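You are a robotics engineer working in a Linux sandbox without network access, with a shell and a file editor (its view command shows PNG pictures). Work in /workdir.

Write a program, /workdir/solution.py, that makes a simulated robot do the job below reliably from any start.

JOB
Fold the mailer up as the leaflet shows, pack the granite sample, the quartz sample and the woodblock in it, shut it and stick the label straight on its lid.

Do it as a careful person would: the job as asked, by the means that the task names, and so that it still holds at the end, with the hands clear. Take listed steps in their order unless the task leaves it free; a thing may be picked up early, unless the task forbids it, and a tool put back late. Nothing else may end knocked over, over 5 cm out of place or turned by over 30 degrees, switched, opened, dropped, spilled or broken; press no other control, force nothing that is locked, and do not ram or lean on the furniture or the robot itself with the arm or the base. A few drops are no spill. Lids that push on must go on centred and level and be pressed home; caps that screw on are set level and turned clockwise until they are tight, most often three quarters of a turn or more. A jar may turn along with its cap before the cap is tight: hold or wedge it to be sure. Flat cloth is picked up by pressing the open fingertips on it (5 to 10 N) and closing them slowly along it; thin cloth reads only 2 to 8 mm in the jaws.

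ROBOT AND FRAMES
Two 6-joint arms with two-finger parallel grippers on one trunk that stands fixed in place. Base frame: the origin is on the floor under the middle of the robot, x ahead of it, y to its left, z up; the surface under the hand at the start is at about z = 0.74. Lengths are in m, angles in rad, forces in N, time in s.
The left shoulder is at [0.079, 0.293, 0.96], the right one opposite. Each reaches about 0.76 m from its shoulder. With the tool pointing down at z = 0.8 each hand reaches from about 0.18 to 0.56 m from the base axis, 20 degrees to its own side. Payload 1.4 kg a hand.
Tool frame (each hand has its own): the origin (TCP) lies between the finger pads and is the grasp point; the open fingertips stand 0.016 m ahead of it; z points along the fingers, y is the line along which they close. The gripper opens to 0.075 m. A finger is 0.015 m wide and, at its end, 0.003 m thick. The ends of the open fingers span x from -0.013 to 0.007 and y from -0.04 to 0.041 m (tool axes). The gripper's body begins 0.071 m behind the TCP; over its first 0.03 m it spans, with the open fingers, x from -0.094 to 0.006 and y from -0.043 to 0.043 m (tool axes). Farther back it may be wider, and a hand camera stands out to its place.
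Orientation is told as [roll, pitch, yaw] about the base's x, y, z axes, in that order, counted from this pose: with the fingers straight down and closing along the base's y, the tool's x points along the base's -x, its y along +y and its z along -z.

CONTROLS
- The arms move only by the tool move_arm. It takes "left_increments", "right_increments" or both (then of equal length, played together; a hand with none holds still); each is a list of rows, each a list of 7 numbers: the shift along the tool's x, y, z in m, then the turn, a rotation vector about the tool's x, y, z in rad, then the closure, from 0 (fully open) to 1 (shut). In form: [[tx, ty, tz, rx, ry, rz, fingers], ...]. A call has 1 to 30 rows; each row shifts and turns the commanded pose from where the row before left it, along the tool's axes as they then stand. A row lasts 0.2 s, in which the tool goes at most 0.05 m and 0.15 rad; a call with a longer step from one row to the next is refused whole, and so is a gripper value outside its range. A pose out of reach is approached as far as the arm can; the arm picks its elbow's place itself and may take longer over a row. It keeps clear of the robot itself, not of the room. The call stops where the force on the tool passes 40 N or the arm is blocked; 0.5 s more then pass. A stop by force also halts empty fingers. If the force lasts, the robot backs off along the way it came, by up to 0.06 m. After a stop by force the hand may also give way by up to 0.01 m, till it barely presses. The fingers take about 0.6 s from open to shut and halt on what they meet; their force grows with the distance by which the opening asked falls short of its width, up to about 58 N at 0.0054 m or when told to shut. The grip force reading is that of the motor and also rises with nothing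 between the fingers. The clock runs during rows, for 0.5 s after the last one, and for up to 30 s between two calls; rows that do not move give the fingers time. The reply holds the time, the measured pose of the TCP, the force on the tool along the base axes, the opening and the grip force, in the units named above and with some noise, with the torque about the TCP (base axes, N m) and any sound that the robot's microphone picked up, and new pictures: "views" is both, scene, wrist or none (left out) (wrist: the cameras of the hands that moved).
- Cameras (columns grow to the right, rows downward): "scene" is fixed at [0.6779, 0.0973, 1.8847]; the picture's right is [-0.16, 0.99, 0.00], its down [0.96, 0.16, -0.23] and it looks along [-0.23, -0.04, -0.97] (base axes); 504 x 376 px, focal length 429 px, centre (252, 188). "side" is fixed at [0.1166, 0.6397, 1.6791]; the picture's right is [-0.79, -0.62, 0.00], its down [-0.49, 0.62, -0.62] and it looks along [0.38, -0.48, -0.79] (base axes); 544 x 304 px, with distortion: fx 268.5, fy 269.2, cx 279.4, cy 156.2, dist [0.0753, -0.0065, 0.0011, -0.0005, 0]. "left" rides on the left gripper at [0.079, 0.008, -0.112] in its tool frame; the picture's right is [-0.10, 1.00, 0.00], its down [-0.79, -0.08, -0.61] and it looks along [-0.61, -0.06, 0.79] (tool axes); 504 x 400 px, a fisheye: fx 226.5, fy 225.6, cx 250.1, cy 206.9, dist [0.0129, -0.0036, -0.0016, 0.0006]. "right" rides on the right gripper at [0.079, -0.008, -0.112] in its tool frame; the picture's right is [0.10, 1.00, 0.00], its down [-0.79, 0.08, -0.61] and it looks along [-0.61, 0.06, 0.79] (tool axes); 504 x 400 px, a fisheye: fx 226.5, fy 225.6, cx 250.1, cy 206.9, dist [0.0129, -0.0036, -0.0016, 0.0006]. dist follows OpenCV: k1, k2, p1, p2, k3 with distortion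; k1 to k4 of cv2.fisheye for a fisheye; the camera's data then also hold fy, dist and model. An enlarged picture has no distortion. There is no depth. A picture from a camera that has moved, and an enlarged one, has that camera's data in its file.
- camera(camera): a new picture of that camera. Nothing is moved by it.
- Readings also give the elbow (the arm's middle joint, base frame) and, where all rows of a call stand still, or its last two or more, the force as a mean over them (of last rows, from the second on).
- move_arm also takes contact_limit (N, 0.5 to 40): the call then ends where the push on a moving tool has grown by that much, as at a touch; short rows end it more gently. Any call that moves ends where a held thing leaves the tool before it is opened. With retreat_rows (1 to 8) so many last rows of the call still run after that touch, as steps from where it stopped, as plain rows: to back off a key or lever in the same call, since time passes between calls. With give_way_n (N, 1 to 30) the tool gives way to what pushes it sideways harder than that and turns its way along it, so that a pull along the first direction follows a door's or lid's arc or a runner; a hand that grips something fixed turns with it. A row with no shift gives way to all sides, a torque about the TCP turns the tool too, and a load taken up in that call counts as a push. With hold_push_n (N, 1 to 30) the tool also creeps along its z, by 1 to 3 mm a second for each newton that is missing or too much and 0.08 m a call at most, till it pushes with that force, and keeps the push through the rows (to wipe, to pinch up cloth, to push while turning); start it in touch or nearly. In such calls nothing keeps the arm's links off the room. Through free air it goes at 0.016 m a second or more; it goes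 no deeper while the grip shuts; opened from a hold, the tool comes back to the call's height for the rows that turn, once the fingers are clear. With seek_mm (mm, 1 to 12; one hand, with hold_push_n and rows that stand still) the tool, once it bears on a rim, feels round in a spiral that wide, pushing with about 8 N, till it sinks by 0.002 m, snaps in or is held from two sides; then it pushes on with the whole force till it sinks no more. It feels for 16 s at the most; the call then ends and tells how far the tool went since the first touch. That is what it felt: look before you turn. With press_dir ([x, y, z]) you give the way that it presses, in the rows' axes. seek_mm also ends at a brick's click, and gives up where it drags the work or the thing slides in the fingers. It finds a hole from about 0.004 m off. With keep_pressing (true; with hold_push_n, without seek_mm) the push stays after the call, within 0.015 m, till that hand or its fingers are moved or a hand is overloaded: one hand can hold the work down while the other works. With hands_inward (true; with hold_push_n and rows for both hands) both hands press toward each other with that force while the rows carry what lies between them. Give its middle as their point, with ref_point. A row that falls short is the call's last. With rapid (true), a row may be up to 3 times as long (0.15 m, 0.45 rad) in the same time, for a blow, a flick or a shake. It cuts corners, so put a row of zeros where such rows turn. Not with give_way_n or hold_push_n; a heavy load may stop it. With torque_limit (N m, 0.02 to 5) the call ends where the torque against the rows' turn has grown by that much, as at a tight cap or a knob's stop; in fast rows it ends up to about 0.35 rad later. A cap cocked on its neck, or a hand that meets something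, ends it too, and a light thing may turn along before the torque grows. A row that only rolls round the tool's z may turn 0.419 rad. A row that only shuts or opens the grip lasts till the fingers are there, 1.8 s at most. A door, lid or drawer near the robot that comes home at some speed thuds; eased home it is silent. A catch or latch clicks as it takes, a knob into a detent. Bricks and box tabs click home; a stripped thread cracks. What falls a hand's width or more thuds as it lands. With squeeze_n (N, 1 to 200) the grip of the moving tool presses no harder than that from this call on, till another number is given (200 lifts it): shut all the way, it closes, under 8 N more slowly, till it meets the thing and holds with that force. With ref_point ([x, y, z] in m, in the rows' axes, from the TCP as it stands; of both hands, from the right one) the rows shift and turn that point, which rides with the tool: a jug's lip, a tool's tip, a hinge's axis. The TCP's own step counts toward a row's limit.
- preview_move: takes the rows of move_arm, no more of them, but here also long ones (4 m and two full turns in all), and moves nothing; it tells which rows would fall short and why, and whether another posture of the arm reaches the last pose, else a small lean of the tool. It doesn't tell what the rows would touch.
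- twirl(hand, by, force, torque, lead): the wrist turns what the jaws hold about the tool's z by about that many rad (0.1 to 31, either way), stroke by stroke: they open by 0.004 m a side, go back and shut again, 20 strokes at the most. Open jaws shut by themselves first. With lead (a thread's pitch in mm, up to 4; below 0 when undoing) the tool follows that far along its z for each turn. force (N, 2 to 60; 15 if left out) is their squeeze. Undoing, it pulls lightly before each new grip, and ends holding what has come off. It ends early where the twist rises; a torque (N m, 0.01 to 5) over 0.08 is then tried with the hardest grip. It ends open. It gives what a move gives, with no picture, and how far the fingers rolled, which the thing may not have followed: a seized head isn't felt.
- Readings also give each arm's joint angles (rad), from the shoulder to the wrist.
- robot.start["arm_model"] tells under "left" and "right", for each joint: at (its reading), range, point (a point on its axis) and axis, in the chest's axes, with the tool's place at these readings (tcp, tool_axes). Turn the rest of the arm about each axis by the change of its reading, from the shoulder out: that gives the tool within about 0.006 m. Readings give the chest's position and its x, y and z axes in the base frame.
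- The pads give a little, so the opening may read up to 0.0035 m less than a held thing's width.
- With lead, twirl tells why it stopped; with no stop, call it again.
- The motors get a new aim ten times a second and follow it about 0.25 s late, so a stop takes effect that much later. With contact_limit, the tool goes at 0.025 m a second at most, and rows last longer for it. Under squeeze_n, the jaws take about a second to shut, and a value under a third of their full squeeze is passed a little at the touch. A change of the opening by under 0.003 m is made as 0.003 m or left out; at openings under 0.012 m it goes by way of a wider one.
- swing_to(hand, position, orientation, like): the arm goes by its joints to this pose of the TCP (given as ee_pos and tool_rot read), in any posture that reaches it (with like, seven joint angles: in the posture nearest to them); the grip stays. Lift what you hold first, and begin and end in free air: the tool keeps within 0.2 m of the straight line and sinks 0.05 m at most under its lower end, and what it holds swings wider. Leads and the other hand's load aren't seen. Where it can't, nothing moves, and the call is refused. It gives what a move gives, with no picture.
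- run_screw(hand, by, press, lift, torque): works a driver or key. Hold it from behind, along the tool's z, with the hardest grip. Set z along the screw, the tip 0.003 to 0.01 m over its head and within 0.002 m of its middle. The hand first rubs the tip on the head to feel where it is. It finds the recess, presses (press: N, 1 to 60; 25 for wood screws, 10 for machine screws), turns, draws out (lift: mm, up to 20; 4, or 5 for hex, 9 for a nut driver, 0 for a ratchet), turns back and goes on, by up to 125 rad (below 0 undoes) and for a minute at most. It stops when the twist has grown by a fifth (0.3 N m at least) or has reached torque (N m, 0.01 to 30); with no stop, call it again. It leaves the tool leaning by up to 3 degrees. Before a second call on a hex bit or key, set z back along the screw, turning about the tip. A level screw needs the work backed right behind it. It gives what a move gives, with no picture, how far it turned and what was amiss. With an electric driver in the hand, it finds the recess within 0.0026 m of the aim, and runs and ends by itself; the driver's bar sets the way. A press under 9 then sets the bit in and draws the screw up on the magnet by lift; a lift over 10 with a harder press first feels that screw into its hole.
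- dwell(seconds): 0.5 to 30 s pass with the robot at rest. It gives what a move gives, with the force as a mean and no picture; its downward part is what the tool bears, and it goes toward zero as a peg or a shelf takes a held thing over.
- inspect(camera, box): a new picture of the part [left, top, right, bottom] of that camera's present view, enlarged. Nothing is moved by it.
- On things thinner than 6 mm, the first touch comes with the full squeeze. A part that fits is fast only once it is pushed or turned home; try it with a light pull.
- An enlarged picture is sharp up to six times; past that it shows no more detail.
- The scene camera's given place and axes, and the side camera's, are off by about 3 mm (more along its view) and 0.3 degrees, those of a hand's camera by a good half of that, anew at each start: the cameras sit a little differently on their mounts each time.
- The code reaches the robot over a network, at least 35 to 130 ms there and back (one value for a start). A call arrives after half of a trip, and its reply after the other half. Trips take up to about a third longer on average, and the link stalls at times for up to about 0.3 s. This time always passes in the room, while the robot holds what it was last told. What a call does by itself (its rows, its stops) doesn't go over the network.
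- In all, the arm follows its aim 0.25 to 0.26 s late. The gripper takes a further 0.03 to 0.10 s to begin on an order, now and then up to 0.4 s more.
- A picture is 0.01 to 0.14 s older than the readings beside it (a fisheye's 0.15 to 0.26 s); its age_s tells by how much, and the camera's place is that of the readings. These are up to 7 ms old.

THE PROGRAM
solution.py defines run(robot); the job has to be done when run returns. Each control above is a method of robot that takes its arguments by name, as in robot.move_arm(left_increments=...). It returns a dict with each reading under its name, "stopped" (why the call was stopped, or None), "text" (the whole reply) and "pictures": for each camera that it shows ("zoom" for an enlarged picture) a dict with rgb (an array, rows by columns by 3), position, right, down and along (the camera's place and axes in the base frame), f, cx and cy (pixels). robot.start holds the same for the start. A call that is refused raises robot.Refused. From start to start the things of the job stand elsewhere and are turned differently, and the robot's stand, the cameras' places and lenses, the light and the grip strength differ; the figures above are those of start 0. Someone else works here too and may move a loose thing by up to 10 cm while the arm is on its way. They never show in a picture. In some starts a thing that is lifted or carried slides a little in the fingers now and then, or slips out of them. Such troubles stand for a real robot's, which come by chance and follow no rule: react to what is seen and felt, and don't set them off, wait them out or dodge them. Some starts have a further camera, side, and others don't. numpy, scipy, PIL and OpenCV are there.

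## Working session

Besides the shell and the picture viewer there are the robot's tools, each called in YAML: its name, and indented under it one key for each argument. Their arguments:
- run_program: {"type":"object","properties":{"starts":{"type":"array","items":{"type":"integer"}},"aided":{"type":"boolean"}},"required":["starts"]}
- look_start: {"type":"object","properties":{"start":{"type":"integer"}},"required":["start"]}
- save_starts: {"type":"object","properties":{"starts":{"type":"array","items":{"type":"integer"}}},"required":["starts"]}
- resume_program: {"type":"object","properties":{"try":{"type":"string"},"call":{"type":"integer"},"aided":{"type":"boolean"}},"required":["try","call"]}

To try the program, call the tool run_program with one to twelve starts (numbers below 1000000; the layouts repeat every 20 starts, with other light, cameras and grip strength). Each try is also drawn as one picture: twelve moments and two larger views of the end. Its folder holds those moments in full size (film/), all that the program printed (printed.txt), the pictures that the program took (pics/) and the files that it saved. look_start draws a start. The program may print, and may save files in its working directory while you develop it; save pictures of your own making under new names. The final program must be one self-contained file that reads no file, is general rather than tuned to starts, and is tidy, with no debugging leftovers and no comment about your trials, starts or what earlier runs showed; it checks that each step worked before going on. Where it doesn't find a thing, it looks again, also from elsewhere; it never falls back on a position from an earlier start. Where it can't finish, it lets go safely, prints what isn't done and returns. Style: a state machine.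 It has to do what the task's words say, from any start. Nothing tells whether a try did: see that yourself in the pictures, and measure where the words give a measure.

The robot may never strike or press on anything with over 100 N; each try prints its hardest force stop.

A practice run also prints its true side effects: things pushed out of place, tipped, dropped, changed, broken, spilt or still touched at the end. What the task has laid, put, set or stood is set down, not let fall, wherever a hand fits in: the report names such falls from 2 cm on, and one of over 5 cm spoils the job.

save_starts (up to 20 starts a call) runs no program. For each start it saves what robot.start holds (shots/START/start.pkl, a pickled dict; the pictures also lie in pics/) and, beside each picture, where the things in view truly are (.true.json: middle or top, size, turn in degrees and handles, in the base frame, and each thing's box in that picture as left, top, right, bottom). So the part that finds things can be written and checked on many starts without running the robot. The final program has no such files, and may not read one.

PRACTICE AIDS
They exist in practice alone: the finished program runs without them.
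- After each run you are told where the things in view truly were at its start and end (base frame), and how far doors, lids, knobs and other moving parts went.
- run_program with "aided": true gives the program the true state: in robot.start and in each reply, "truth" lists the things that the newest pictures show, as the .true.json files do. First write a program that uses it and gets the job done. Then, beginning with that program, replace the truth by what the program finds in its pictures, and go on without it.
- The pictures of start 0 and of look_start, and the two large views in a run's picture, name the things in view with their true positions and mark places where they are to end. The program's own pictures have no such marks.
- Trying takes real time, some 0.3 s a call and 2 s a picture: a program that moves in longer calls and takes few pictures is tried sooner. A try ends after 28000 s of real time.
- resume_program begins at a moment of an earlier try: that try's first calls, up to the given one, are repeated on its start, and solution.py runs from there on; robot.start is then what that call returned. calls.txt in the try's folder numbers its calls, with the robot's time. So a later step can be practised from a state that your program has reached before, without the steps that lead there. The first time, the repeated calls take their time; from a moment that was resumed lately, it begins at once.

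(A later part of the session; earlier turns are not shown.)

```bash
cd /workdir; wc -l src/*.py; ls runs | tail -8; cat src/h_fold.py
```

```text
   111 src/a_kin.py
    55 src/b_cam.py
   132 src/c_model.py
   155 src/d_track.py
   150 src/d_u_things.py
   356 src/e_rig.py
   163 src/g_work.py
   322 src/g_x_arrange.py
   417 src/h_fold.py
    85 src/i_pack.py
   153 src/j_lid.py
   128 src/k_label.py
    52 src/l_run.py
  2279 total
062_start86
062_start87
062_start89
062_start90
062_start92
062_start93
062_start96
062_start99


FRONT_HOLD = (-52, 28, -26)
FRONT_WALL = Flap((80, -59, 1.5), (0, -1, 0), 63)
FRONT_POSES = [(92, 2, -19), (90, 35, -18)]
ROLL_V = -12


class Folding(Arranging):
    """The states that make a tray of the blank."""

    def hold(self, u, v, push, pose):
        """The helper presses the floor down with its shut fingertips."""
        z = CARD + 6 * cos_sin(pose[1])[1]
        self.work(helper=land(u, v, z, push, over=self.aim_of(OTHER[self.hand])[2], tool=pose, gap=0, pad=0))
        self.note("hold")

    def pry(self, flap, inward, onward, top, pose=None, spin=0.0):
        """Lifts a flat panel's edge by the friction of an open finger's pad, far enough for a crease to keep some.

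        With `spin` the hand, held as `pose`, turns along by that share of the panel's angle."""
        reach, outside = flap.length, flap.at(0, flap.length + 11)
        way = [dict(at=(*outside[:2], 14)), dict(at=(*outside[:2], -1), pace=4), dict(push=(0, 0, -4), rows=2),
               dict(at=flap.at(0, reach + 5, 1.5), push=(0, 0, -2), rows=2),
               dict(at=flap.at(0, reach, 1.5), push=flap.push(0, 4, -2), rows=3),
               dict(push=flap.push(0, inward, -2), rows=3)]
        for a in sweep(0, top, 3)[1:]:
            way.append(dict(at=flap.at(a, reach - 6 * spin * (a / top) ** 2) - (0, 0, 1.5),
                            push=flap.push(a, inward, onward * min(1, 0.3 + a / 13))))
            if spin:
                way[-1]["tool"] = rot(EX, -math.radians(spin * a)) @ tool(*pose)
        self.work(way, rest=2)
        self.note("pried")
        self.work([dict(push=(0, 0, 0), rows=2), dict(at=flap.at(top, reach + 14), rows=2)], rest=2)

    def catch(self, flap, angle, poses, depth, need, inward, top=50, gap=26):
        """Takes a free edge onto the pad of an open finger, `depth` above its tip, and lifts it from `angle` to `top`.

        The hand goes from the first of its two poses toward the second; `need` is the push that the crease takes."""
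        reach, under = flap.length, hand_up(poses[0]) * depth
        edge, beside = flap.at(angle, reach), flap.at(0, reach + 9)
        gaps = self.arms[self.hand].aim["gap"] / MM, gap
        way = [dict(at=(*beside[:2], max(edge[2] - under[2], 0) + 22), tool=poses[0]),
               dict(at=(*beside[:2], edge[2] - under[2]), pace=4),
               dict(at=edge - under, push=flap.push(angle, min(inward, 2), 0), pace=5), dict(rows=2)]
        for a in sweep(angle, max(angle, top), 5)[1:]:
            share = min(1, (a - angle) / 15)
            way.append(dict(at=flap.at(a, reach) - under, push=flap.push(a, max(min(inward, 2), share * inward), share * need),
                            tool=blend(a, (30, 90), poses), gap=np.interp(a, (20, 60), gaps)))
        self.work(way)
        self.note("caught")

    def lay_over(self, flap, poses, radius, need, last, gap=26):
        """Pushes a caught panel over to `last` with the fingertip, and lets it come back."""
        self.work([dict(at=flap.at(a, radius, 1.5), push=flap.push(a, 0, 1.2 * need), tool=blend(a, (30, 90), poses), gap=gap)
                   for a in sweep(60, last, 9)], rest=2)
        self.note("folded")
        self.let_back(flap, radius, last)

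    def let_back(self, flap, radius, angle):
        way = [dict(at=flap.at(a, radius, 1.5), push=(0, 0, 0), gap=np.interp(a, (80, 120), (45, 26))) for a in sweep(angle, 70, 16)]
        self.work(way + [dict(at=(*flap.at(70, radius)[:2], flap.length + 32))], rest=2)

    def front_overhangs(self):
        return self.mailer.at(80, -122, 0)[0] < self.edge - 0.003

    def start_front(self):
        """The front wall is too stiff to be pried up. Its ear is not, and lets a pad slide in as far as the wall's corner."""
        ear, spot = "right front ear", (10, -5)
        self.hand, self.in_work = "right", ("front", ear)
        if self.front_overhangs() or self.angle("front") > 25:
            return "raise_front"
        self.work([dict(at=(166, -80, 100), tool=(-18, 8, 8), pad=-1, gap=40)], [dict(at=(*spot, 100), tool=FRONT_HOLD, gap=0, pad=0)])
        self.work([dict(at=(166, -80, 50))], [dict(at=(*spot, 40))], rest=2)
        self.observe(self.hand)
        if self.angle("front") > 6:
            self.work([dict(at=(166, -80, 100))])
            return "raise_front"
        self.hold(*spot, 19, FRONT_HOLD)
        for push in (4, 5):
            if self.angle(ear) < 8:
                self.pry(Flap((99.8, -80, 1.5), (1, 0, 0), 55.2), push, 0.9, 36)
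                self.observe(self.hand, {ear: (12, 0, 25)})
        self.require(ear, 7)
        self.work([dict(at=(160, -100, 70)), dict(at=(124, -133, 45), tool=(106, 2, -26), pad=1, gap=70)], rest=2)
        self.observe(self.hand, {ear: self.angle(ear)})
        self.work([dict(at=(124, -129, 14)), dict(at=(124, -129, -1), pace=4), dict(push=(0, 0, -2), rows=2), dict(push=(0, 0, -0.5))],
                  [dict(push=(1.5, -3, -19))], rest=1)
        z = self.place_of(self.hand)[2]
        self.work([dict(at=(124, -118, z), push=(0, 2.5, 0), pace=3), dict(rows=2)]
                  + [dict(at=(u, -118, z + 0.5), push=(-0.6 * n, n, 0.35 * n), pace=4) for u, n in ((116, 3), (108, 4.2), (100, 5.5))], rest=2)
        self.note("zipped")
        wall, under = Flap((self.place_of(self.hand)[0], -59, 1.5), (0, -1, 0), 63), hand_up((92, 2, -26)) * 6
        self.work([dict(at=wall.at(a, 63) - under, push=wall.push(a, 4.5, min(3.5, a / 4)) - (2, 0, 0), rows=1 + (a < 8))
                   for a in sweep(7, 42, 5)], rest=1)
        self.note("lifted")
        self.work([dict(at=wall.at(20, 63) - under, push=(0, 0, 0), rows=4), dict(at=wall.at(20, 76) - under, rows=2),
                   dict(at=(80, -133, 40), tool=(92, 2, -19), gap=75)], [dict(rows=4)] + self.lift_off("left", 40), rest=2)
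        self.observe(self.hand, {"front": (15, 0), ear: self.angle(ear)})
        self.require("front", 5)
        return "raise_front"

    def catch_front(self, spot):
        """The helper holds the floor down at a spot, and the front wall is taken from below."""
        self.hand, self.in_work = "right", ("front",)
        over = [dict(at=(*spot, np.clip(self.aim_of("left")[2], 40, 100)), tool=FRONT_HOLD, gap=0, pad=0)]
        if self.aim_of("right")[2] < 60:
            self.work(helper=over)
        else:
            self.work([dict(at=(80, -133, 100), tool=FRONT_POSES[0], pad=1, gap=75)], over)
            self.work([dict(at=(80, -133, 40 + self.angle("front") / 2))], [dict(at=(*spot, 40))], rest=2)
            self.observe(self.hand)
        self.hold(*spot, 19, FRONT_HOLD)
        self.work(helper=[dict(push=(0, -3, -19), rows=2)])
        depth = 15 if self.front_overhangs() else min(15, FRONT_WALL.at(self.angle("front"), 63)[2] - 3)
        self.catch(FRONT_WALL, self.angle("front"), FRONT_POSES, depth, 3.5, 4.1)

    def raise_front(self):
        """The front wall is bent part of the way, with the floor held close to it."""
        if self.angle("front") < 25:
            self.catch_front((16, 2))
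            self.lay_over(FRONT_WALL, FRONT_POSES, 49, 3.7, 78)
            self.observe(self.hand, {"front": (36, 10), "right front ear": self.mailer.angles["right front ear"]})
            self.work(helper=self.lift_off("left", 40, 0))
            self.require("front", 20)
        return "front_wall"

    def front_wall(self):
        """The front wall is bent well over and held there, so that it stands by itself.

        Its ear jams against the side panel on the way and lifts the floor; so the floor is held lightly then,
        and the wall is pushed harder until the ear gives."""
        def finger(a, force, radius=49):
            return dict(at=wall.at(a, radius, 1.5), push=wall.push(a, 0, force), tool=blend(a, (30, 90), FRONT_POSES), gap=26)

        def braced(force, weight=10):
            return [dict(push=(0, -0.7 * force, -weight), rows=2)]

        wall, aim, force = FRONT_WALL, 96, 4.5
        self.catch_front((37, 30))
        self.work([finger(a, force) for a in sweep(60, aim, 9)], rest=2)
        for _ in range(12):
            _, v, z = self.place_of(self.hand) - wall.crease
            reached = math.degrees(math.atan2(z, -v))
            if reached > 122:
                break
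            aim, force = reached + 10, np.clip(force + 0.15 * (aim - reached), 4.5, 10)
            self.work([dict(finger(aim, force), rows=2)], braced(force), rest=2)
            self.note("forced %.1f" % force)
        self.work([finger(a, 7.5, 52) for a in sweep(132, 148, 6)], braced(2, 15), rest=2)
        self.rig.wait(15)
        self.note("folded")
        self.let_back(wall, 52, 148)
        self.observe(self.hand, {"front": (88, 55, 15), "right front ear": (-8, 10)})
        self.work(helper=self.lift_off("left"))
        self.require("front", 72)
        return "ears"

    def ears(self):
        """Folds the two ears of one side."""
        self.hand = "right" if self.mailer.angles["right back ear"] < 65 else "left"
        self.work([dict(at=(150, -70, 100), tool=(-30, 25, 10), gap=0, pad=0)],
                  [dict(at=(-60, 25, 110), tool=(-95, 38, 0), gap=0, pad=0)], rest=2)
        self.observe(self.hand, {"front": self.angle("front")})
        self.hold(-60, 25, 18, (-95, 38, 0))
        for part, fold in (("front ear", self.front_ear), ("back ear", self.back_ear)):
            self.in_work = (f"{self.hand} {part}",)
            if self.angle(part) < 65:
                fold()
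                self.require(*self.in_work, 65)
        self.work(self.lift_off(self.hand), self.lift_off(OTHER[self.hand]))
        return "ears" if self.hand == "right" else "sides"

    def front_ear(self):
        """The shut fingertips swing the ear round, low down so that the soft wall is hardly pushed."""
        name, wall = self.hand + " front ear", Flap((99.8, -59, 1.5), (0, -1, 0), 63)
        angle = self.mailer.angles["front"]
        flap = Flap(wall.at(angle, 17), (1, 0, 0), 55, wall.along(angle + 90))

        def finger(a, behind=3.5):
            return dict(at=flap.at(a, 42, behind), tool=blend(a, (0, 156), [(-62, 20, 12), (58, 20, 24)]))

        first = finger(0, 21)
        way = [dict(first, at=first["at"] + (0, 0, 70)), first]
        self.work(way + [dict(finger(a), push=flap.push(a, 0, 1.3)) for a in sweep(0, 156, 12)], rest=3)
        self.note("ear folded")
        way = [dict(finger(a), push=(0, 0, 0)) for a in sweep(156, 65, 24)]
        self.work(way + [dict(at=finger(65)["at"] + (10, 0, 75))], rest=2)
        self.observe(self.hand, {name: (82, 30), "front": angle})

    def back_ear(self):
        name, flap = self.hand + " back ear", Flap((99.8, 85, 1.5), (1, 0, 0), 55.2)
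        self.work([dict(at=(166, 85, 90), tool=(-15, 17, 8), pad=-1, gap=50), dict(at=(166, 85, 50))], rest=2)
        self.observe(self.hand)
        for inward in (4, 6):
            if self.angle(name) < 7:
                self.pry(flap, inward, 0.9, 42)
                self.observe(self.hand, {name: (16, 0)})
        self.require(name, 7)
        poses = [(0, 27, 20), (0, 27, 8)]
        self.catch(flap, self.angle(name), poses, min(15, flap.at(self.angle(name), 55)[2] - 3), 0.9, 2.5)
        self.lay_over(flap, poses, 44, 0.9, 158)
        self.observe(self.hand, {name: (84, 16)})

    def sides(self):
        """Bends one side half way up."""
        self.hand = "right" if self.mailer.angles["right outer"] < 28 else "left"
        self.in_work = outer, top = self.hand + " outer", self.hand + " top"
        flap, pose = Flap((103.3, 0, 1.5), (1, 0, 0), 131.2), (-18, 8, 8)

        def bend():
            return self.angle("top") + self.angle("inner")

        def edge():
            return self.side_point(self.angle("outer"), bend(), 68) - flap.crease

        self.work([dict(at=(245, 0, 140), tool=pose, pad=-1, gap=70)], [dict(at=(-50, 8, 140), tool=(-35, 20, -8), gap=0, pad=0)])
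        self.work([dict(at=(245, 0, 50 + edge()[2]))], rest=2)
        self.observe(self.hand)
        self.hold(-50, 8, 16, (-35, 20, -8))
        for inward in (5, 6):
            if edge()[2] < 6:
                self.pry(flap, inward, 0.75, 42, pose, 0.8)
                self.observe(self.hand, {outer: 4, top: (18, 0)})
        u, _, z = edge()
        if z < 6:
            raise Trouble(f"the {self.hand} side does not come up")
        flap, poses = Flap(flap.crease, flap.out, math.hypot(u, z) - 1), [(0, 24, 25), (0, 24, 14)]
        self.catch(flap, math.degrees(math.atan2(z, u)), poses, min(28, z - 1.5), 0.7, np.interp(bend(), (8, 28), (2.2, 0.9)), gap=34)
        self.lay_over(flap, poses, flap.length - 20, 0.7, 102 + bend() / 2, gap=34)
        self.observe(self.hand, {outer: (45, 5), top: self.angle("top")})
        self.work(helper=self.lift_off(OTHER[self.hand], 140))
        self.require(outer, 28)
        return "sides" if self.hand == "right" else "to_last_place"

    @staticmethod
    def side_point(outer, bend, radius, behind=0.0, v=0.0):
        """A place on a side's inner wall, for the outer wall's angle and the bend at its top."""
        crease = Flap((103.3, v, 1.5), (1, 0, 0), 63).at(outer, 63)
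        strip = Flap(crease, (1, 0, 0), 6.9).at(outer + min(bend, 90), 6.9)
        return Flap(strip, (1, 0, 0), 61.3).at(outer + bend, radius - 6.9, behind)

    def nudge_front(self):
        """The work on the ears and sides leaves the front wall leaning out; it is held upright for a while."""
        self.hand, self.in_work = "left", ("front",)
        self.work([dict(at=(60, -92, 110), tool=(35, 20, 0), gap=0, pad=0)], [dict(at=(-50, 8, 120), tool=(-35, 20, -8), gap=0, pad=0)], rest=2)
        self.observe(self.hand, {"front": self.angle("front")})
        self.hold(-50, 8, 12, (-35, 20, -8))
        self.work([dict(at=(60, -92, 45)), dict(at=(60, -70, 45), push=(0, 1.2, 0), pace=4)], rest=2)
        self.note("nudged")
        self.rig.wait(10)
        self.work([dict(at=(60, -90, 45), push=(0, 0, 0), pace=4), dict(at=(60, -90, 110))], self.lift_off("right", 130), rest=2)
        self.observe(self.hand, {"front": 86})
        return "back_wall"

    def back_wall(self):
        """The back wall is cranked up by its ear, which may turn but not slide in the jaws, and is kept there."""
        if self.seated("left"):
            return "second_side"
        self.hand, self.in_work = "right", ("back",)
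        wall, start = Flap((99.8, 59, 1.5), (0, 1, 0), 63), np.clip(self.angle("back"), 0, 90)

        def grip(angle, force=0.0):
            tilt, splay = np.interp(angle, (0, 85), (14, 45)), np.interp(angle, (0, 25, 60, 90), (7, 12, 12, 2))
            lean = splay * cos_sin(angle)[0] / cos_sin(tilt)[0]
            pose = splay * cos_sin(angle)[1] - lean * cos_sin(tilt)[1], tilt, lean
            return dict(at=wall.at(angle, 45, -44) - 5 * hand_up(pose) + (0.75 * splay, 0, 0), tool=pose,
                        push=wall.push(angle + 44, 0, force))

        first = grip(start)
        self.work([dict(first, at=first["at"] + (0, -20, 70), gap=34, pad=0)],
                  [dict(at=(45, -15, 130), tool=(-10, 24, -26), gap=0, pad=0)], rest=2)
        self.observe(self.hand, {"right back ear": self.mailer.angles["right back ear"]})
        self.hold(45, -15, 20, (-10, 24, -26))
        self.work([dict(first, pace=12)])
        for squeeze in (2, 7, 12):
            self.work([dict(gap=0, rows=5)], rest=2, squeeze_n=squeeze)
            self.note("gripped %d" % squeeze)
            if self.arms[self.hand].squeeze > 7.5:
                break
        force, marks = 6.5, (start, *(a for a in (30, 55, 75) if a > start), 92, 92, 92)
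        for begin, end in zip(marks, marks[1:]):
            way = [grip(a, force) for a in sweep(begin, end, 5)]
            self.work(way, [dict(push=(0, -0.7 * point["push"][1], -20)) for point in way], rest=1)
            self.note("cranked")
            lag = (way[-1]["at"] - self.place_of(self.hand)) @ wall.along(end + 134)
            if end > 90 and lag < 5:
                break
            force = min(force + 0.2 * lag, 12)
        else:
            raise Trouble("the back wall does not stand up")
        self.work([dict(push=(0, 0, -10), rows=4)], [dict(push=(0, 0, -20), rows=4)], rest=2)
        self.work([dict(rows=3)], squeeze_n=200)
        self.note("pressed")
        self.mailer = self.mailer.folded({"back": 90})
        self.work(helper=[dict(push=(0, 0, 0)), dict(at=(25, -28, 70)), dict(at=(-30, -50, 140))])
        self.note("held", ("right", "left", "side"))
        return "first_side"

    def roll(self):
        """Stands a side up and rolls its inner wall in, until the tabs click into the floor's slots."""
        outer = self.hand + " outer"
        self.work([dict(at=(190, ROLL_V, 150), tool=(14, 28, 0), pad=1, gap=24)], rest=2)
        self.observe(self.hand, {outer: self.angle("outer"), "back": (90, 45, 22)})
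        self.require("back", 80)
        self.in_work = (outer, self.hand + " top", "back") if self.hand == "left" else (outer, self.hand + " top")
        self.clicks_before.setdefault(self.hand, self.rig.clicks)
        for _ in range(4):
            bend = self.angle("top") + self.angle("inner")
            if bend < 70:
                self.stand_open_side(bend)
                self.roll_in((bend, max(bend + 15, 35), 85, 135), 52)
            else:
                self.stand_rolled_side()
                self.roll_in((112, 118, 125, 150), 28)
            self.seat()
            if self.seated(self.hand):
                return self.heed_clicks()
        raise Trouble(f"the {self.hand} side's tabs do not click home")

    def stand_open_side(self, bend):
        """The back of the inner finger pushes a side upright by its inner wall."""
        first = self.angle("outer")
        beside = self.side_point(first, bend, 71)[0] + 24
        way = [dict(at=(beside, ROLL_V, 150)), dict(at=(beside, ROLL_V, self.side_point(first, bend, 46)[2]))]
        way += [dict(at=self.side_point(a, bend, 52, 5, ROLL_V), push=(-1, 0, 0), gap=np.interp(a, (55, 85), (24, 70)))
                for a in sweep(first, 90, 8)]
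        self.work(way, rest=1)
        self.note("stood")

    def stand_rolled_side(self):
        """The outer finger pushes a side that has sprung open upright, while the inner one passes over it."""
        wall, first = Flap((103.3, ROLL_V, 1.5), (1, 0, 0), 63), min(self.angle("outer"), 85)
        beside = wall.at(first, 63)[0] + 16
        way = [dict(at=(beside, ROLL_V, 100), tool=(0, 26, 38), pad=-1, gap=60), dict(at=(beside, ROLL_V, wall.at(first, 54)[2]), pace=10)]
        way += [dict(at=wall.at(a, 54, 1.5), push=wall.push(a, 0, 1.5)) for a in sweep(first, 92, 8)]
        self.work(way + [dict(at=wall.at(92, 57, 1.5), tool=(0, 28, 0), gap=36, rows=6)], rest=1)
        self.note("stood again")

    def roll_in(self, marks, first_radius):
        """The inner fingertip folds the inner wall down. It pushes close to the top, so that both creases there bend."""
        def finger(b):
            radius = np.interp(b, marks, (first_radius, 28, 28, 58))
            at, force, (c, s) = self.side_point(90, b, radius, 3, ROLL_V), np.interp(radius, (28, 58), (3.2, 1.6)), cos_sin(b)
            return dict(at=at, pad=1, gap=min(75, np.interp(b, (125, 160), (125, 112)) - at[0]),
                        push=(-force * c, 0, -force * s - 1.2 * (marks[0] < b < 70)), rows=1 + (b < marks[1] + 3),
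                        tool=(np.interp(b, (120, 160), (14, 0)), 28, np.interp(b, (50, 85, 115, 160), (0, -9, -9, 0))))

        for first, last in ((marks[0], marks[2]), (marks[2] + 5, 172)):
            self.work([finger(b) for b in sweep(first, last, 6)])
            self.note("rolling")
        self.work([dict(at=(98, ROLL_V, 22), pad=0, gap=22, push=(0, 0, 0), rows=3)], rest=1)
        self.note("rolled")

    def seat(self):
        """The jaws pinch the double wall lightly and slide down it, which takes the tabs to their slots; then it is pressed home."""
        outer, top, inner = (f"{self.hand} {part}" for part in ("outer", "top", "inner"))
        self.work([dict(at=(99, ROLL_V, 21), gap=8.3, push=(0, 0, -3)), dict(rows=2), dict(at=(99, ROLL_V, 17), push=(0, 0, -6)),
                   dict(at=(99, ROLL_V, 14), rows=3), dict(at=(99, ROLL_V, 11), push=(0, 0, -13), rows=3)], rest=2)
        self.note("pinched")
        u = self.place_of(self.hand)[0]
        if not self.seated(self.hand):
            self.rig.wait(6)
        self.work([dict(push=(0, 0, 0), rows=3), dict(rows=2), dict(gap=30, rows=2), dict(at=(u, -20, 88))], rest=2)
        if self.seated(self.hand):
            return
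        self.mailer = self.mailer.folded({top: 60, self.hand + " front ear": 89, self.hand + " back ear": 89})
        standing = self.glance({outer: (90, 52, 15), inner: (100, 70)})[outer]
        self.mailer = self.mailer.folded({outer: standing, top: 38, inner: 82})
        self.note("let go %.0f" % standing)
        if standing > 75:
            self.press_on(self.hand, (u - 4.5, -14, 69), 5, (100, 0, -20))
            for push in (15, 22):
                if not self.seated(self.hand) and self.place_of(self.hand)[2] > 61:
                    self.work([dict(push=(0, 0, -push), rows=3)], rest=2)
                    self.note("pressed %d" % push)
            self.work(self.lift_off(self.hand, 100))

    def seated(self, hand):
        return self.rig.clicks > self.clicks_before.get(hand, math.inf)

    def heed_clicks(self):
        """A side whose tabs have clicked home stands square, and keeps the ears and the walls so."""
        for hand in filter(self.seated, SIDE):
            square = ["front", "back", *(f"{hand} {part}" for part in ("front ear", "back ear", "outer", "top", "inner"))]
            self.mailer = self.mailer.folded(dict.fromkeys(square, 89.5))
            self.in_work = tuple(name for name in self.in_work if name not in square)

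    def first_side(self):
        self.hand = "left"
        self.roll()
        self.work(self.lift_off("left", 120), [dict(push=(0, 0, 0), rows=2)])
        self.work(helper=[dict(gap=34, rows=3), dict(at=(-99.8, -30, 150))])
        self.note("released", ("right", "side"))
        return "second_side"

    def steady(self):
        """The helper takes hold of the front wall and bears down on it, unless it does so already."""
        helper = OTHER[self.hand]
        if not self.pressing(helper):
            self.work(helper=[dict(at=(-150, -59, 135), gap=40), dict(at=(-72, -59, 110), tool=(-90, 33, 0), pad=0)], rest=2)
            self.observe(helper)
            self.work(helper=[dict(at=(-66, -59, 85)), dict(at=(-64, -59, 48), pace=10), dict(gap=0, rows=4)], rest=2, squeeze_n=200)
            self.require_grip(helper, "the front wall")
            self.work(helper=[dict(push=(0, 0, -10), rows=2)], rest=1)
            self.note("hold")

    def let_go_of_front(self):
        return self.lift_off(OTHER[self.hand], 110, 36) + [dict(at=(-170, -59, 135))]

    def second_side(self):
        self.hand = "right"
        if not self.seated("right"):
            self.steady()
            self.roll()
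            self.work(self.lift_off("right"), self.let_go_of_front(), rest=2)
        return "pack"
```

```bash
cd /workdir; cat src/e_rig.py
```

```text
TIP = 0.016
OPEN = 0.075
STIFFNESS = np.array([88.0, 78.0, 82.0, 10.5, 10.2, 10.5])
FLEX = np.array([0.0026, 0.0007, 0.0013, 0.007, 0.008, 0.0126])
FRICTION = np.radians([0.15, 0.4, 0.45, 0.35, 0.2, 0.15])
NO_PUSH = np.zeros(3)


class Trouble(Exception):
    """A step could not be carried out as planned."""


def cross_matrix(v):
    return np.cross(np.eye(3), v)


def hand_skin():
    """Points on the hand (tool frame, fingers shut), and which finger's opening moves each of them."""
    points = [(x, side * y, h, side) for h, back, thick in ((0, 5, 2), (12, 16, 5), (30, 33, 9), (52, 54, 19), (68, 94, 26))
              for x in np.linspace(-back, 7, 2 + back // 18) for y in (0, thick) for side in (-1, 1)]
    points += [(x, y, h, 0) for x in np.linspace(-96, 7, 6) for y in np.linspace(-43, 43, 5) for h in (80, 105)]
    points += [(30 * c - 44, 30 * s, h, 0) for c, s in map(cos_sin, range(0, 360, 45)) for h in (125, 145, 165)]
    points += [(*(18 * unit(way) + (86, 0, 137)), 0) for way in itertools.product((-1, 0, 1), repeat=3) if any(way)]
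    points += [(x, 0, 137, 0) for x in (10, 30, 50)]
    points = np.array(points, float)
    return np.c_[points[:, :2] * MM, TIP - points[:, 2] * MM], points[:, 3]


SKIN, SKIN_FINGER = hand_skin()
TRUNK = Box((0, 0, 0), (0.328, 0.8, 0.083), 0.785)


def skin_at(p, R, gap):
    return p + (SKIN + np.outer(SKIN_FINGER, EY) * gap / 2) @ R.T


class Arm:
    """One arm: how it truly stands for its readings, and what to command for a wanted pose and push.

    An aim is a dict: `at`, the place of the fingertips (of one of them with `pad` = +-1); `tool`, the tool's axes;
    `gap`, the opening; `push`, the force that the tips are to exert."""

    def __init__(self, hand, reading):
        self.hand = hand
        self.home = solve_arm(hand, np.array([0.38, 0.3 * SIDE[hand], 0.85]), DOWN)
        self.set_errors(np.zeros(15))
        self.reading, self.aim = reading, {"pad": 0, "push": NO_PUSH, "gap": reading[hand + "_width"]}
        self.let_be()
        (p, R), camera = self.commanded, Picture(reading["pictures"][hand])
        self.camera = R.T @ (camera.position - p), camera.axes @ R

    def set_errors(self, errors):
        """The joints' offsets, the camera's shift and turn on its mount, and the tool's shift at the home pose."""
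        self.offsets, self.mount = errors[:6], errors[6:12]
        self.shift = errors[12:] + chain(self.hand, self.home)[2] - chain(self.hand, self.home + self.offsets)[2]

    def let_be(self):
        """Takes the present pose as the commanded one, as the robot does after a stop."""
        self.commanded, self.in_step = self.read_pose, False
        self.aim = {**self.aim, "at": self.tip, "tool": self.pose[1], "push": NO_PUSH}
        self.drag = np.zeros(6)

    @property
    def read_pose(self):
        return np.array(self.reading[self.hand + "_ee_pos"]), from_rpy(self.reading[self.hand + "_tool_rot"])

    @property
    def angles(self):
        """The joint readings; the tool's pose tells them more steadily, except near a straight elbow."""
        read, q = np.delete(np.array(self.reading[self.hand + "_joint angles"]), 2), solve_arm(self.hand, *self.read_pose)
        return q if np.abs(q - read).max() < 0.03 else read

    @property
    def width(self):
        return self.reading[self.hand + "_width"]

    @property
    def squeeze(self):
        return self.reading[self.hand + "_finger_force"]

    @property
    def push(self):
        return -np.array(self.reading.get(self.hand + "_mean force", self.reading[self.hand + "_wrist_force"]))

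    @property
    def true_angles(self):
        points, axes, p, _ = chain(self.hand, self.angles)
        load = self.push if np.any(self.aim["push"]) else NO_PUSH
        return self.angles + self.offsets - FLEX * (np.cross(axes, p - points) @ load)

    @property
    def pose(self):
        _, _, p, R = chain(self.hand, self.true_angles)
        return p + self.shift, R

    @property
    def tip(self):
        p, R = self.pose
        return p + R @ self.tip_offset(self.aim)

    @staticmethod
    def tip_offset(aim):
        return np.array([0, aim["pad"] * aim["gap"] / 2, TIP])

    def tcp(self, aim):
        return aim["at"] - aim["tool"] @ self.tip_offset(aim), aim["tool"]

    def joints(self, aim):
        p, R = self.tcp(aim)
        return solve_arm(self.hand, p - self.shift, R)

    def wanted(self, aim):
        """The joint angles to command for an aim, with the joints' offsets and their give under its push allowed for."""
        q = self.joints(aim)
        points, axes, _, _ = chain(self.hand, q)
        torque = np.cross(axes, aim["at"] - self.shift - points) @ aim.get("push", NO_PUSH)
        return q - self.offsets + torque * (1 / STIFFNESS + FLEX)

    def off_trunk(self, aim):
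        """How far (m) the commanded hand stays from the robot's trunk, where the robot reckons with open fingers."""
        return TRUNK.distance(skin_at(*chain(self.hand, self.wanted(aim))[2:], OPEN)).min()

    def eased(self, aim):
        """The aim with the tool turned about its tips just so far that it stays off the joints' stops and the trunk."""
        def room(turned):
            p, R = self.tcp(turned)
            return min(margin(self.hand, p - self.shift, R, self.offsets) - 0.04, 6 * (self.off_trunk(turned) - 0.011))

        for _ in range(40):
            if room(aim) > 0:
                break
            aim = max(({**aim, "tool": aim["tool"] @ rot(axis, turn)} for axis in np.eye(3) for turn in (-0.01, 0.01)), key=room)
        return aim

    def steps(self, way):
        """The aims of a way, one for each row. `pace` (m) and `rows` in a waypoint slow its stretch down."""
        a, out = self.aim, []
        for point in way:
            b = {key: point.get(key, a[key]) for key in a}
            a = {**a, "pad": b["pad"], "at": self.tcp(a)[0] + a["tool"] @ self.tip_offset({**a, "pad": b["pad"]})}
            b["at"] = point.get("at", a["at"])
            turn = rotvec(a["tool"].T @ b["tool"])
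            if np.linalg.norm(turn) > 2:
                turn = max(turn, turn - 2 * math.pi * unit(turn), key=lambda t: margin(
                    self.hand, (self.tcp(a)[0] + self.tcp(b)[0]) / 2, a["tool"] @ from_rotvec(t / 2)))
            first, last = self.joints(a), self.joints(b)
            count = math.ceil(max(point.get("rows", 1), np.linalg.norm(b["at"] - a["at"]) / point.get("pace", 0.03),
                                  np.linalg.norm(turn) / 0.12, np.linalg.norm(b["push"] - a["push"]) / 6,
                                  np.abs(last - first).max() / 0.14,
                                  abs(b["gap"] - a["gap"]) / 0.025) - 1e-9)
            for t in np.arange(1, count + 1) / count:
                out.append({**{key: a[key] + (b[key] - a[key]) * t for key in ("at", "gap", "push")},
                            "tool": a["tool"] @ from_rotvec(turn * t), "pad": b["pad"]})
            a = b
        return out

    def leeway(self, aim, boxes=()):
        """How far (m) the arm stays from the boxes and the trunk at this aim; ten degrees to a joint's stop count as 0.01."""
        room = margin(self.hand, *self.tcp(aim)) / 17.5
        if room <= 0:
            return room
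        points, radii = self.bulk(aim)
        return min(room, self.off_trunk(aim), *((box.distance(points) - radii).min() for box in (TRUNK, *boxes)))

    def bulk(self, aim):
        """The centres and radii of balls that stand for the hand and the forearm."""
        joints = chain(self.hand, self.joints(aim))[0]
        points = np.r_[np.linspace(joints[2], joints[3], 6), joints[4:], skin_at(*self.tcp(aim), aim["gap"])]
        return points, np.where(np.arange(len(points)) < 8, 0.045, 0)

    def commands(self, aims):
        """The poses to command for these aims, with the joints' friction allowed for."""
        out, drag = [], self.drag
        last = self.joints(self.aim)
        for aim in map(self.eased, aims):
            q = self.joints(aim)
            if q[2] < 0.1:
                raise Trouble(f"the {self.hand} hand does not reach there")
            drag = np.clip(drag + (q - last) / 0.006, -1, 1)
            wanted = self.wanted(aim) + drag * FRICTION
            out.append((chain(self.hand, np.clip(wanted, Q_LOW + 0.03, Q_HIGH - 0.03))[2:], drag, aim))
            last = q
        return out

    def place_view(self, view, q):
        """Puts a hand camera's view where it truly was at these joint readings; returns how the errors move it."""
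        points, axes, p, R = chain(self.hand, q + self.offsets)
        place = p + R @ (self.camera[0] + self.mount[:3])
        view.position, view.axes = place + self.shift, self.camera[1] @ from_rotvec(self.mount[3:]).T @ R.T
        home_points, home_axes, home, _ = chain(self.hand, self.home + self.offsets)
        moves = np.cross(axes, place - points) - np.cross(home_axes, home - home_points)
        return np.block([[moves.T, R, np.zeros((3, 3)), np.eye(3)], [axes.T, np.zeros((3, 3)), R, np.zeros((3, 3))]])


class Rig:
    """The robot's two arms and its cameras, all in the true base frame."""

    def __init__(self, robot):
        self.robot = robot
        self.arms = {hand: Arm(hand, robot.start) for hand in SIDE}
        self.scene_error = np.zeros(6)
        self.scene = None
        self.clicks = 0

    def take(self, reading):
        self.clicks += str(reading.get("heard")).count("click")
        for arm in self.arms.values():
            arm.reading = reading

    def rows_for(self, aims):
        """The robot's rows for the hands' aims: for each hand the numbers, the commanded pose, the drag and the aim."""
        rows, poses = [], {hand: self.arms[hand].commanded for hand in aims}
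        for plan in zip(*(self.arms[hand].commands(a) for hand, a in aims.items())):
            plan = dict(zip(aims, plan))
            steps = {hand: (plan[hand][0][0] - p, rotvec(R.T @ plan[hand][0][1])) for hand, (p, R) in poses.items()}
            parts = 1 + int(max(max(np.linalg.norm(s) / 0.049, np.linalg.norm(t) / 0.148) for s, t in steps.values()))
            for _ in range(parts):
                row = {}
                for hand, (shift, turn) in steps.items():
                    (p, R), (_, drag, aim) = poses[hand], plan[hand]
                    poses[hand] = p + shift / parts, R @ from_rotvec(turn / parts)
                    numbers = [*(R.T @ shift / parts), *(turn / parts), np.clip(1 - aim["gap"] / OPEN, 0, 1)]
                    row[hand] = [float(n) for n in numbers], poses[hand], drag, aim
                rows.append(row)
        return rows

    def get_in_step(self, hand):
        """Rows are steps from the robot's commanded pose, which is only roughly known after a stop; a swing sets it anew."""
        arm = self.arms[hand]
        p, R = arm.commanded
        try:
            self.take(self.robot.swing_to(hand=hand, position=p.tolist(), orientation=to_rpy(R).tolist(),
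                                          like=list(arm.reading[hand + "_joint angles"])))
            arm.in_step = True
        except self.robot.Refused:
            pass

    def move(self, ways, rest=0, carrying=False, **options):
        """Plays the hands' ways together, then `rest` rows that stand still. Returns False if it was stopped.

        Card that passes out of the jaws stops the robot as a lost load does; unless `carrying`, the move goes on."""
        for hand, arm in self.arms.items():
            if not arm.in_step and not np.any(arm.aim["push"]) and arm.aim["gap"] > arm.width - 0.001 and arm.tip[2] > TABLE + 0.085:
                self.get_in_step(hand)
        aims = {hand: self.arms[hand].steps(way) for hand, way in ways.items()}
        count = max(map(len, aims.values())) + rest
        rows = self.rows_for({hand: a + a[-1:] * (count - len(a)) for hand, a in aims.items()})
        while rows:
            size = math.ceil(len(rows) / math.ceil(len(rows) / 30))
            chunk, rows = rows[:size], rows[size:]
            try:
                reply = self.robot.move_arm(**{h + "_increments": [r[h][0] for r in chunk] for h in chunk[0]}, **options)
            except self.robot.Refused as refusal:
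                raise Trouble(f"a move was refused: {refusal}")
            self.take(reply)
            if reply["stopped"]:
                self.wait(1.0)
            lost = re.search(r"row (\d+).*left the tool", reply["text"])
            if lost and not carrying:
                rows = chunk[min(int(lost[1]), len(chunk) - 1):] + rows
                for arm in self.arms.values():
                    arm.commanded, arm.in_step = arm.read_pose, False
                rows = self.rows_for({hand: [row[hand][3] if hand in row else arm.aim for row in rows]
                                      for hand, arm in self.arms.items()})
                continue
            for hand, (_, *state) in chunk[-1].items():
                self.arms[hand].commanded, self.arms[hand].drag, self.arms[hand].aim = state
            if reply["stopped"] or "out of reach" in reply["text"]:
                for hand in SIDE if reply["stopped"] else chunk[0]:
                    self.arms[hand].let_be()
                return False
        return True

    def go(self, ways, rest=0, **options):
        """A move that has to run to its end."""
        if not self.move(ways, rest, **options):
            raise Trouble("a move was stopped on its way")

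    def wait(self, seconds):
        self.take(self.robot.dwell(seconds=seconds))

    def snap(self, hand):
        """A picture of a hand's camera, taken with the arm at rest, and the joint readings that place it."""
        arm = self.arms[hand]
        for _ in range(3):
            (p, R), view = arm.read_pose, View(self.robot.camera(camera=hand)["pictures"][hand])
            if np.linalg.norm(p + R @ arm.camera[0] - view.position) < 0.004:
                break
            self.wait(0.6)
        return view, arm.true_angles - arm.offsets

    def look(self, hand):
        view, q = self.snap(hand)
        self.arms[hand].place_view(view, q)
        return view

    def place_scene(self, view):
        view.position = view.nominal[0] + self.scene_error[:3]
        view.axes = view.nominal[1] @ from_rotvec(self.scene_error[3:]).T
        return view

    def overview(self, around=None, half=0.3):
        """A picture of the scene camera, enlarged around a place if one is given."""
        if around is None or self.scene is None:
            view = self.scene = View(self.robot.camera(camera="scene")["pictures"]["scene"])
        else:
            height, width = self.scene.red.shape
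            size = half * self.scene.f[0] / np.linalg.norm(around - self.scene.position) * np.array([width / height, 1])
            middle = self.scene.project(around)
            box = np.clip(np.r_[middle - size, middle + size], 0, [width, height] * 2)
            view = View(self.robot.inspect(camera="scene", box=[int(b) for b in box])["pictures"]["zoom"])
        view.nominal = view.position, view.axes
        return self.place_scene(view)

    def calibrate(self, shots, scene, blank):
        """Finds the arms' and the cameras' errors from pictures of the flat blank.

        Returns the blank and how many pictures the worse of the two hands has added."""
        arm_spread = np.r_[np.radians([0.7, 0.6, 0.7, 2.8, 2.2, 2.4]), [0.0016] * 3, [0.003] * 3, [0.003] * 3]
        prior = np.diag(1 / np.r_[arm_spread, arm_spread, [0.003] * 3, [0.004] * 3, 0.03, 0.03, 0.1] ** 2)
        noise = np.diag([0.0008] * 3 + [0.003] * 3) ** 2
        x, doubt, used = np.zeros(39), np.linalg.inv(prior), []
        start = np.array([*blank.p[:2], blank.yaw])
        for searches in ([(40, 28, 18, 12, 8, 5, 3), (16, 10, 6, 4, 3)], [(24, 14, 8, 5, 3), (8, 5, 3)], [(6, 4, 3, 3)]):
            knowledge, pull, used = prior.copy(), -prior @ x, []
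            for hand, view, q in [("scene", scene, None)] + shots:
                H = np.zeros((6, 39))
                if hand == "scene":
                    self.place_scene(view)
                    H[:, 30:36] = np.eye(6)
                else:
                    first = 15 * list(SIDE).index(hand)
                    H[:, first:first + 15] = self.arms[hand].place_view(view, q)
                H[:3] -= cross_matrix(blank.p - view.position) @ H[3:]
                H = -H
                H[[0, 1, 5], [36, 37, 38]] = 1
                spread = H @ doubt @ H.T + noise
                seen, told, agreeing = max((fit_mailer(view, blank, 4 * spread, reaches=r) for r in searches),
                                           key=lambda fit: fit[2])
                miss = np.r_[seen.p - blank.p, rotvec(seen.R @ blank.R.T)]
                blur = np.linalg.inv(told + np.eye(6))
                if agreeing >= 130:
                    weight = np.linalg.inv(blur + noise) / (1 + miss @ np.linalg.solve(blur + spread, miss) / 20)
                    knowledge += H.T @ weight @ H
                    pull += H.T @ weight @ miss
                    used.append(hand)
            doubt = np.linalg.inv(knowledge)
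            x = x + doubt @ pull
            for arm, errors in zip(self.arms.values(), (x[:15], x[15:30])):
                arm.set_errors(errors)
            self.scene_error = x[30:36]
            blank = Mailer.lying(*(start + x[36:]))
        for arm in self.arms.values():
            arm.aim = {**arm.aim, "at": arm.tip, "tool": arm.pose[1]}
        return blank, min(used.count(hand) for hand in SIDE)
```

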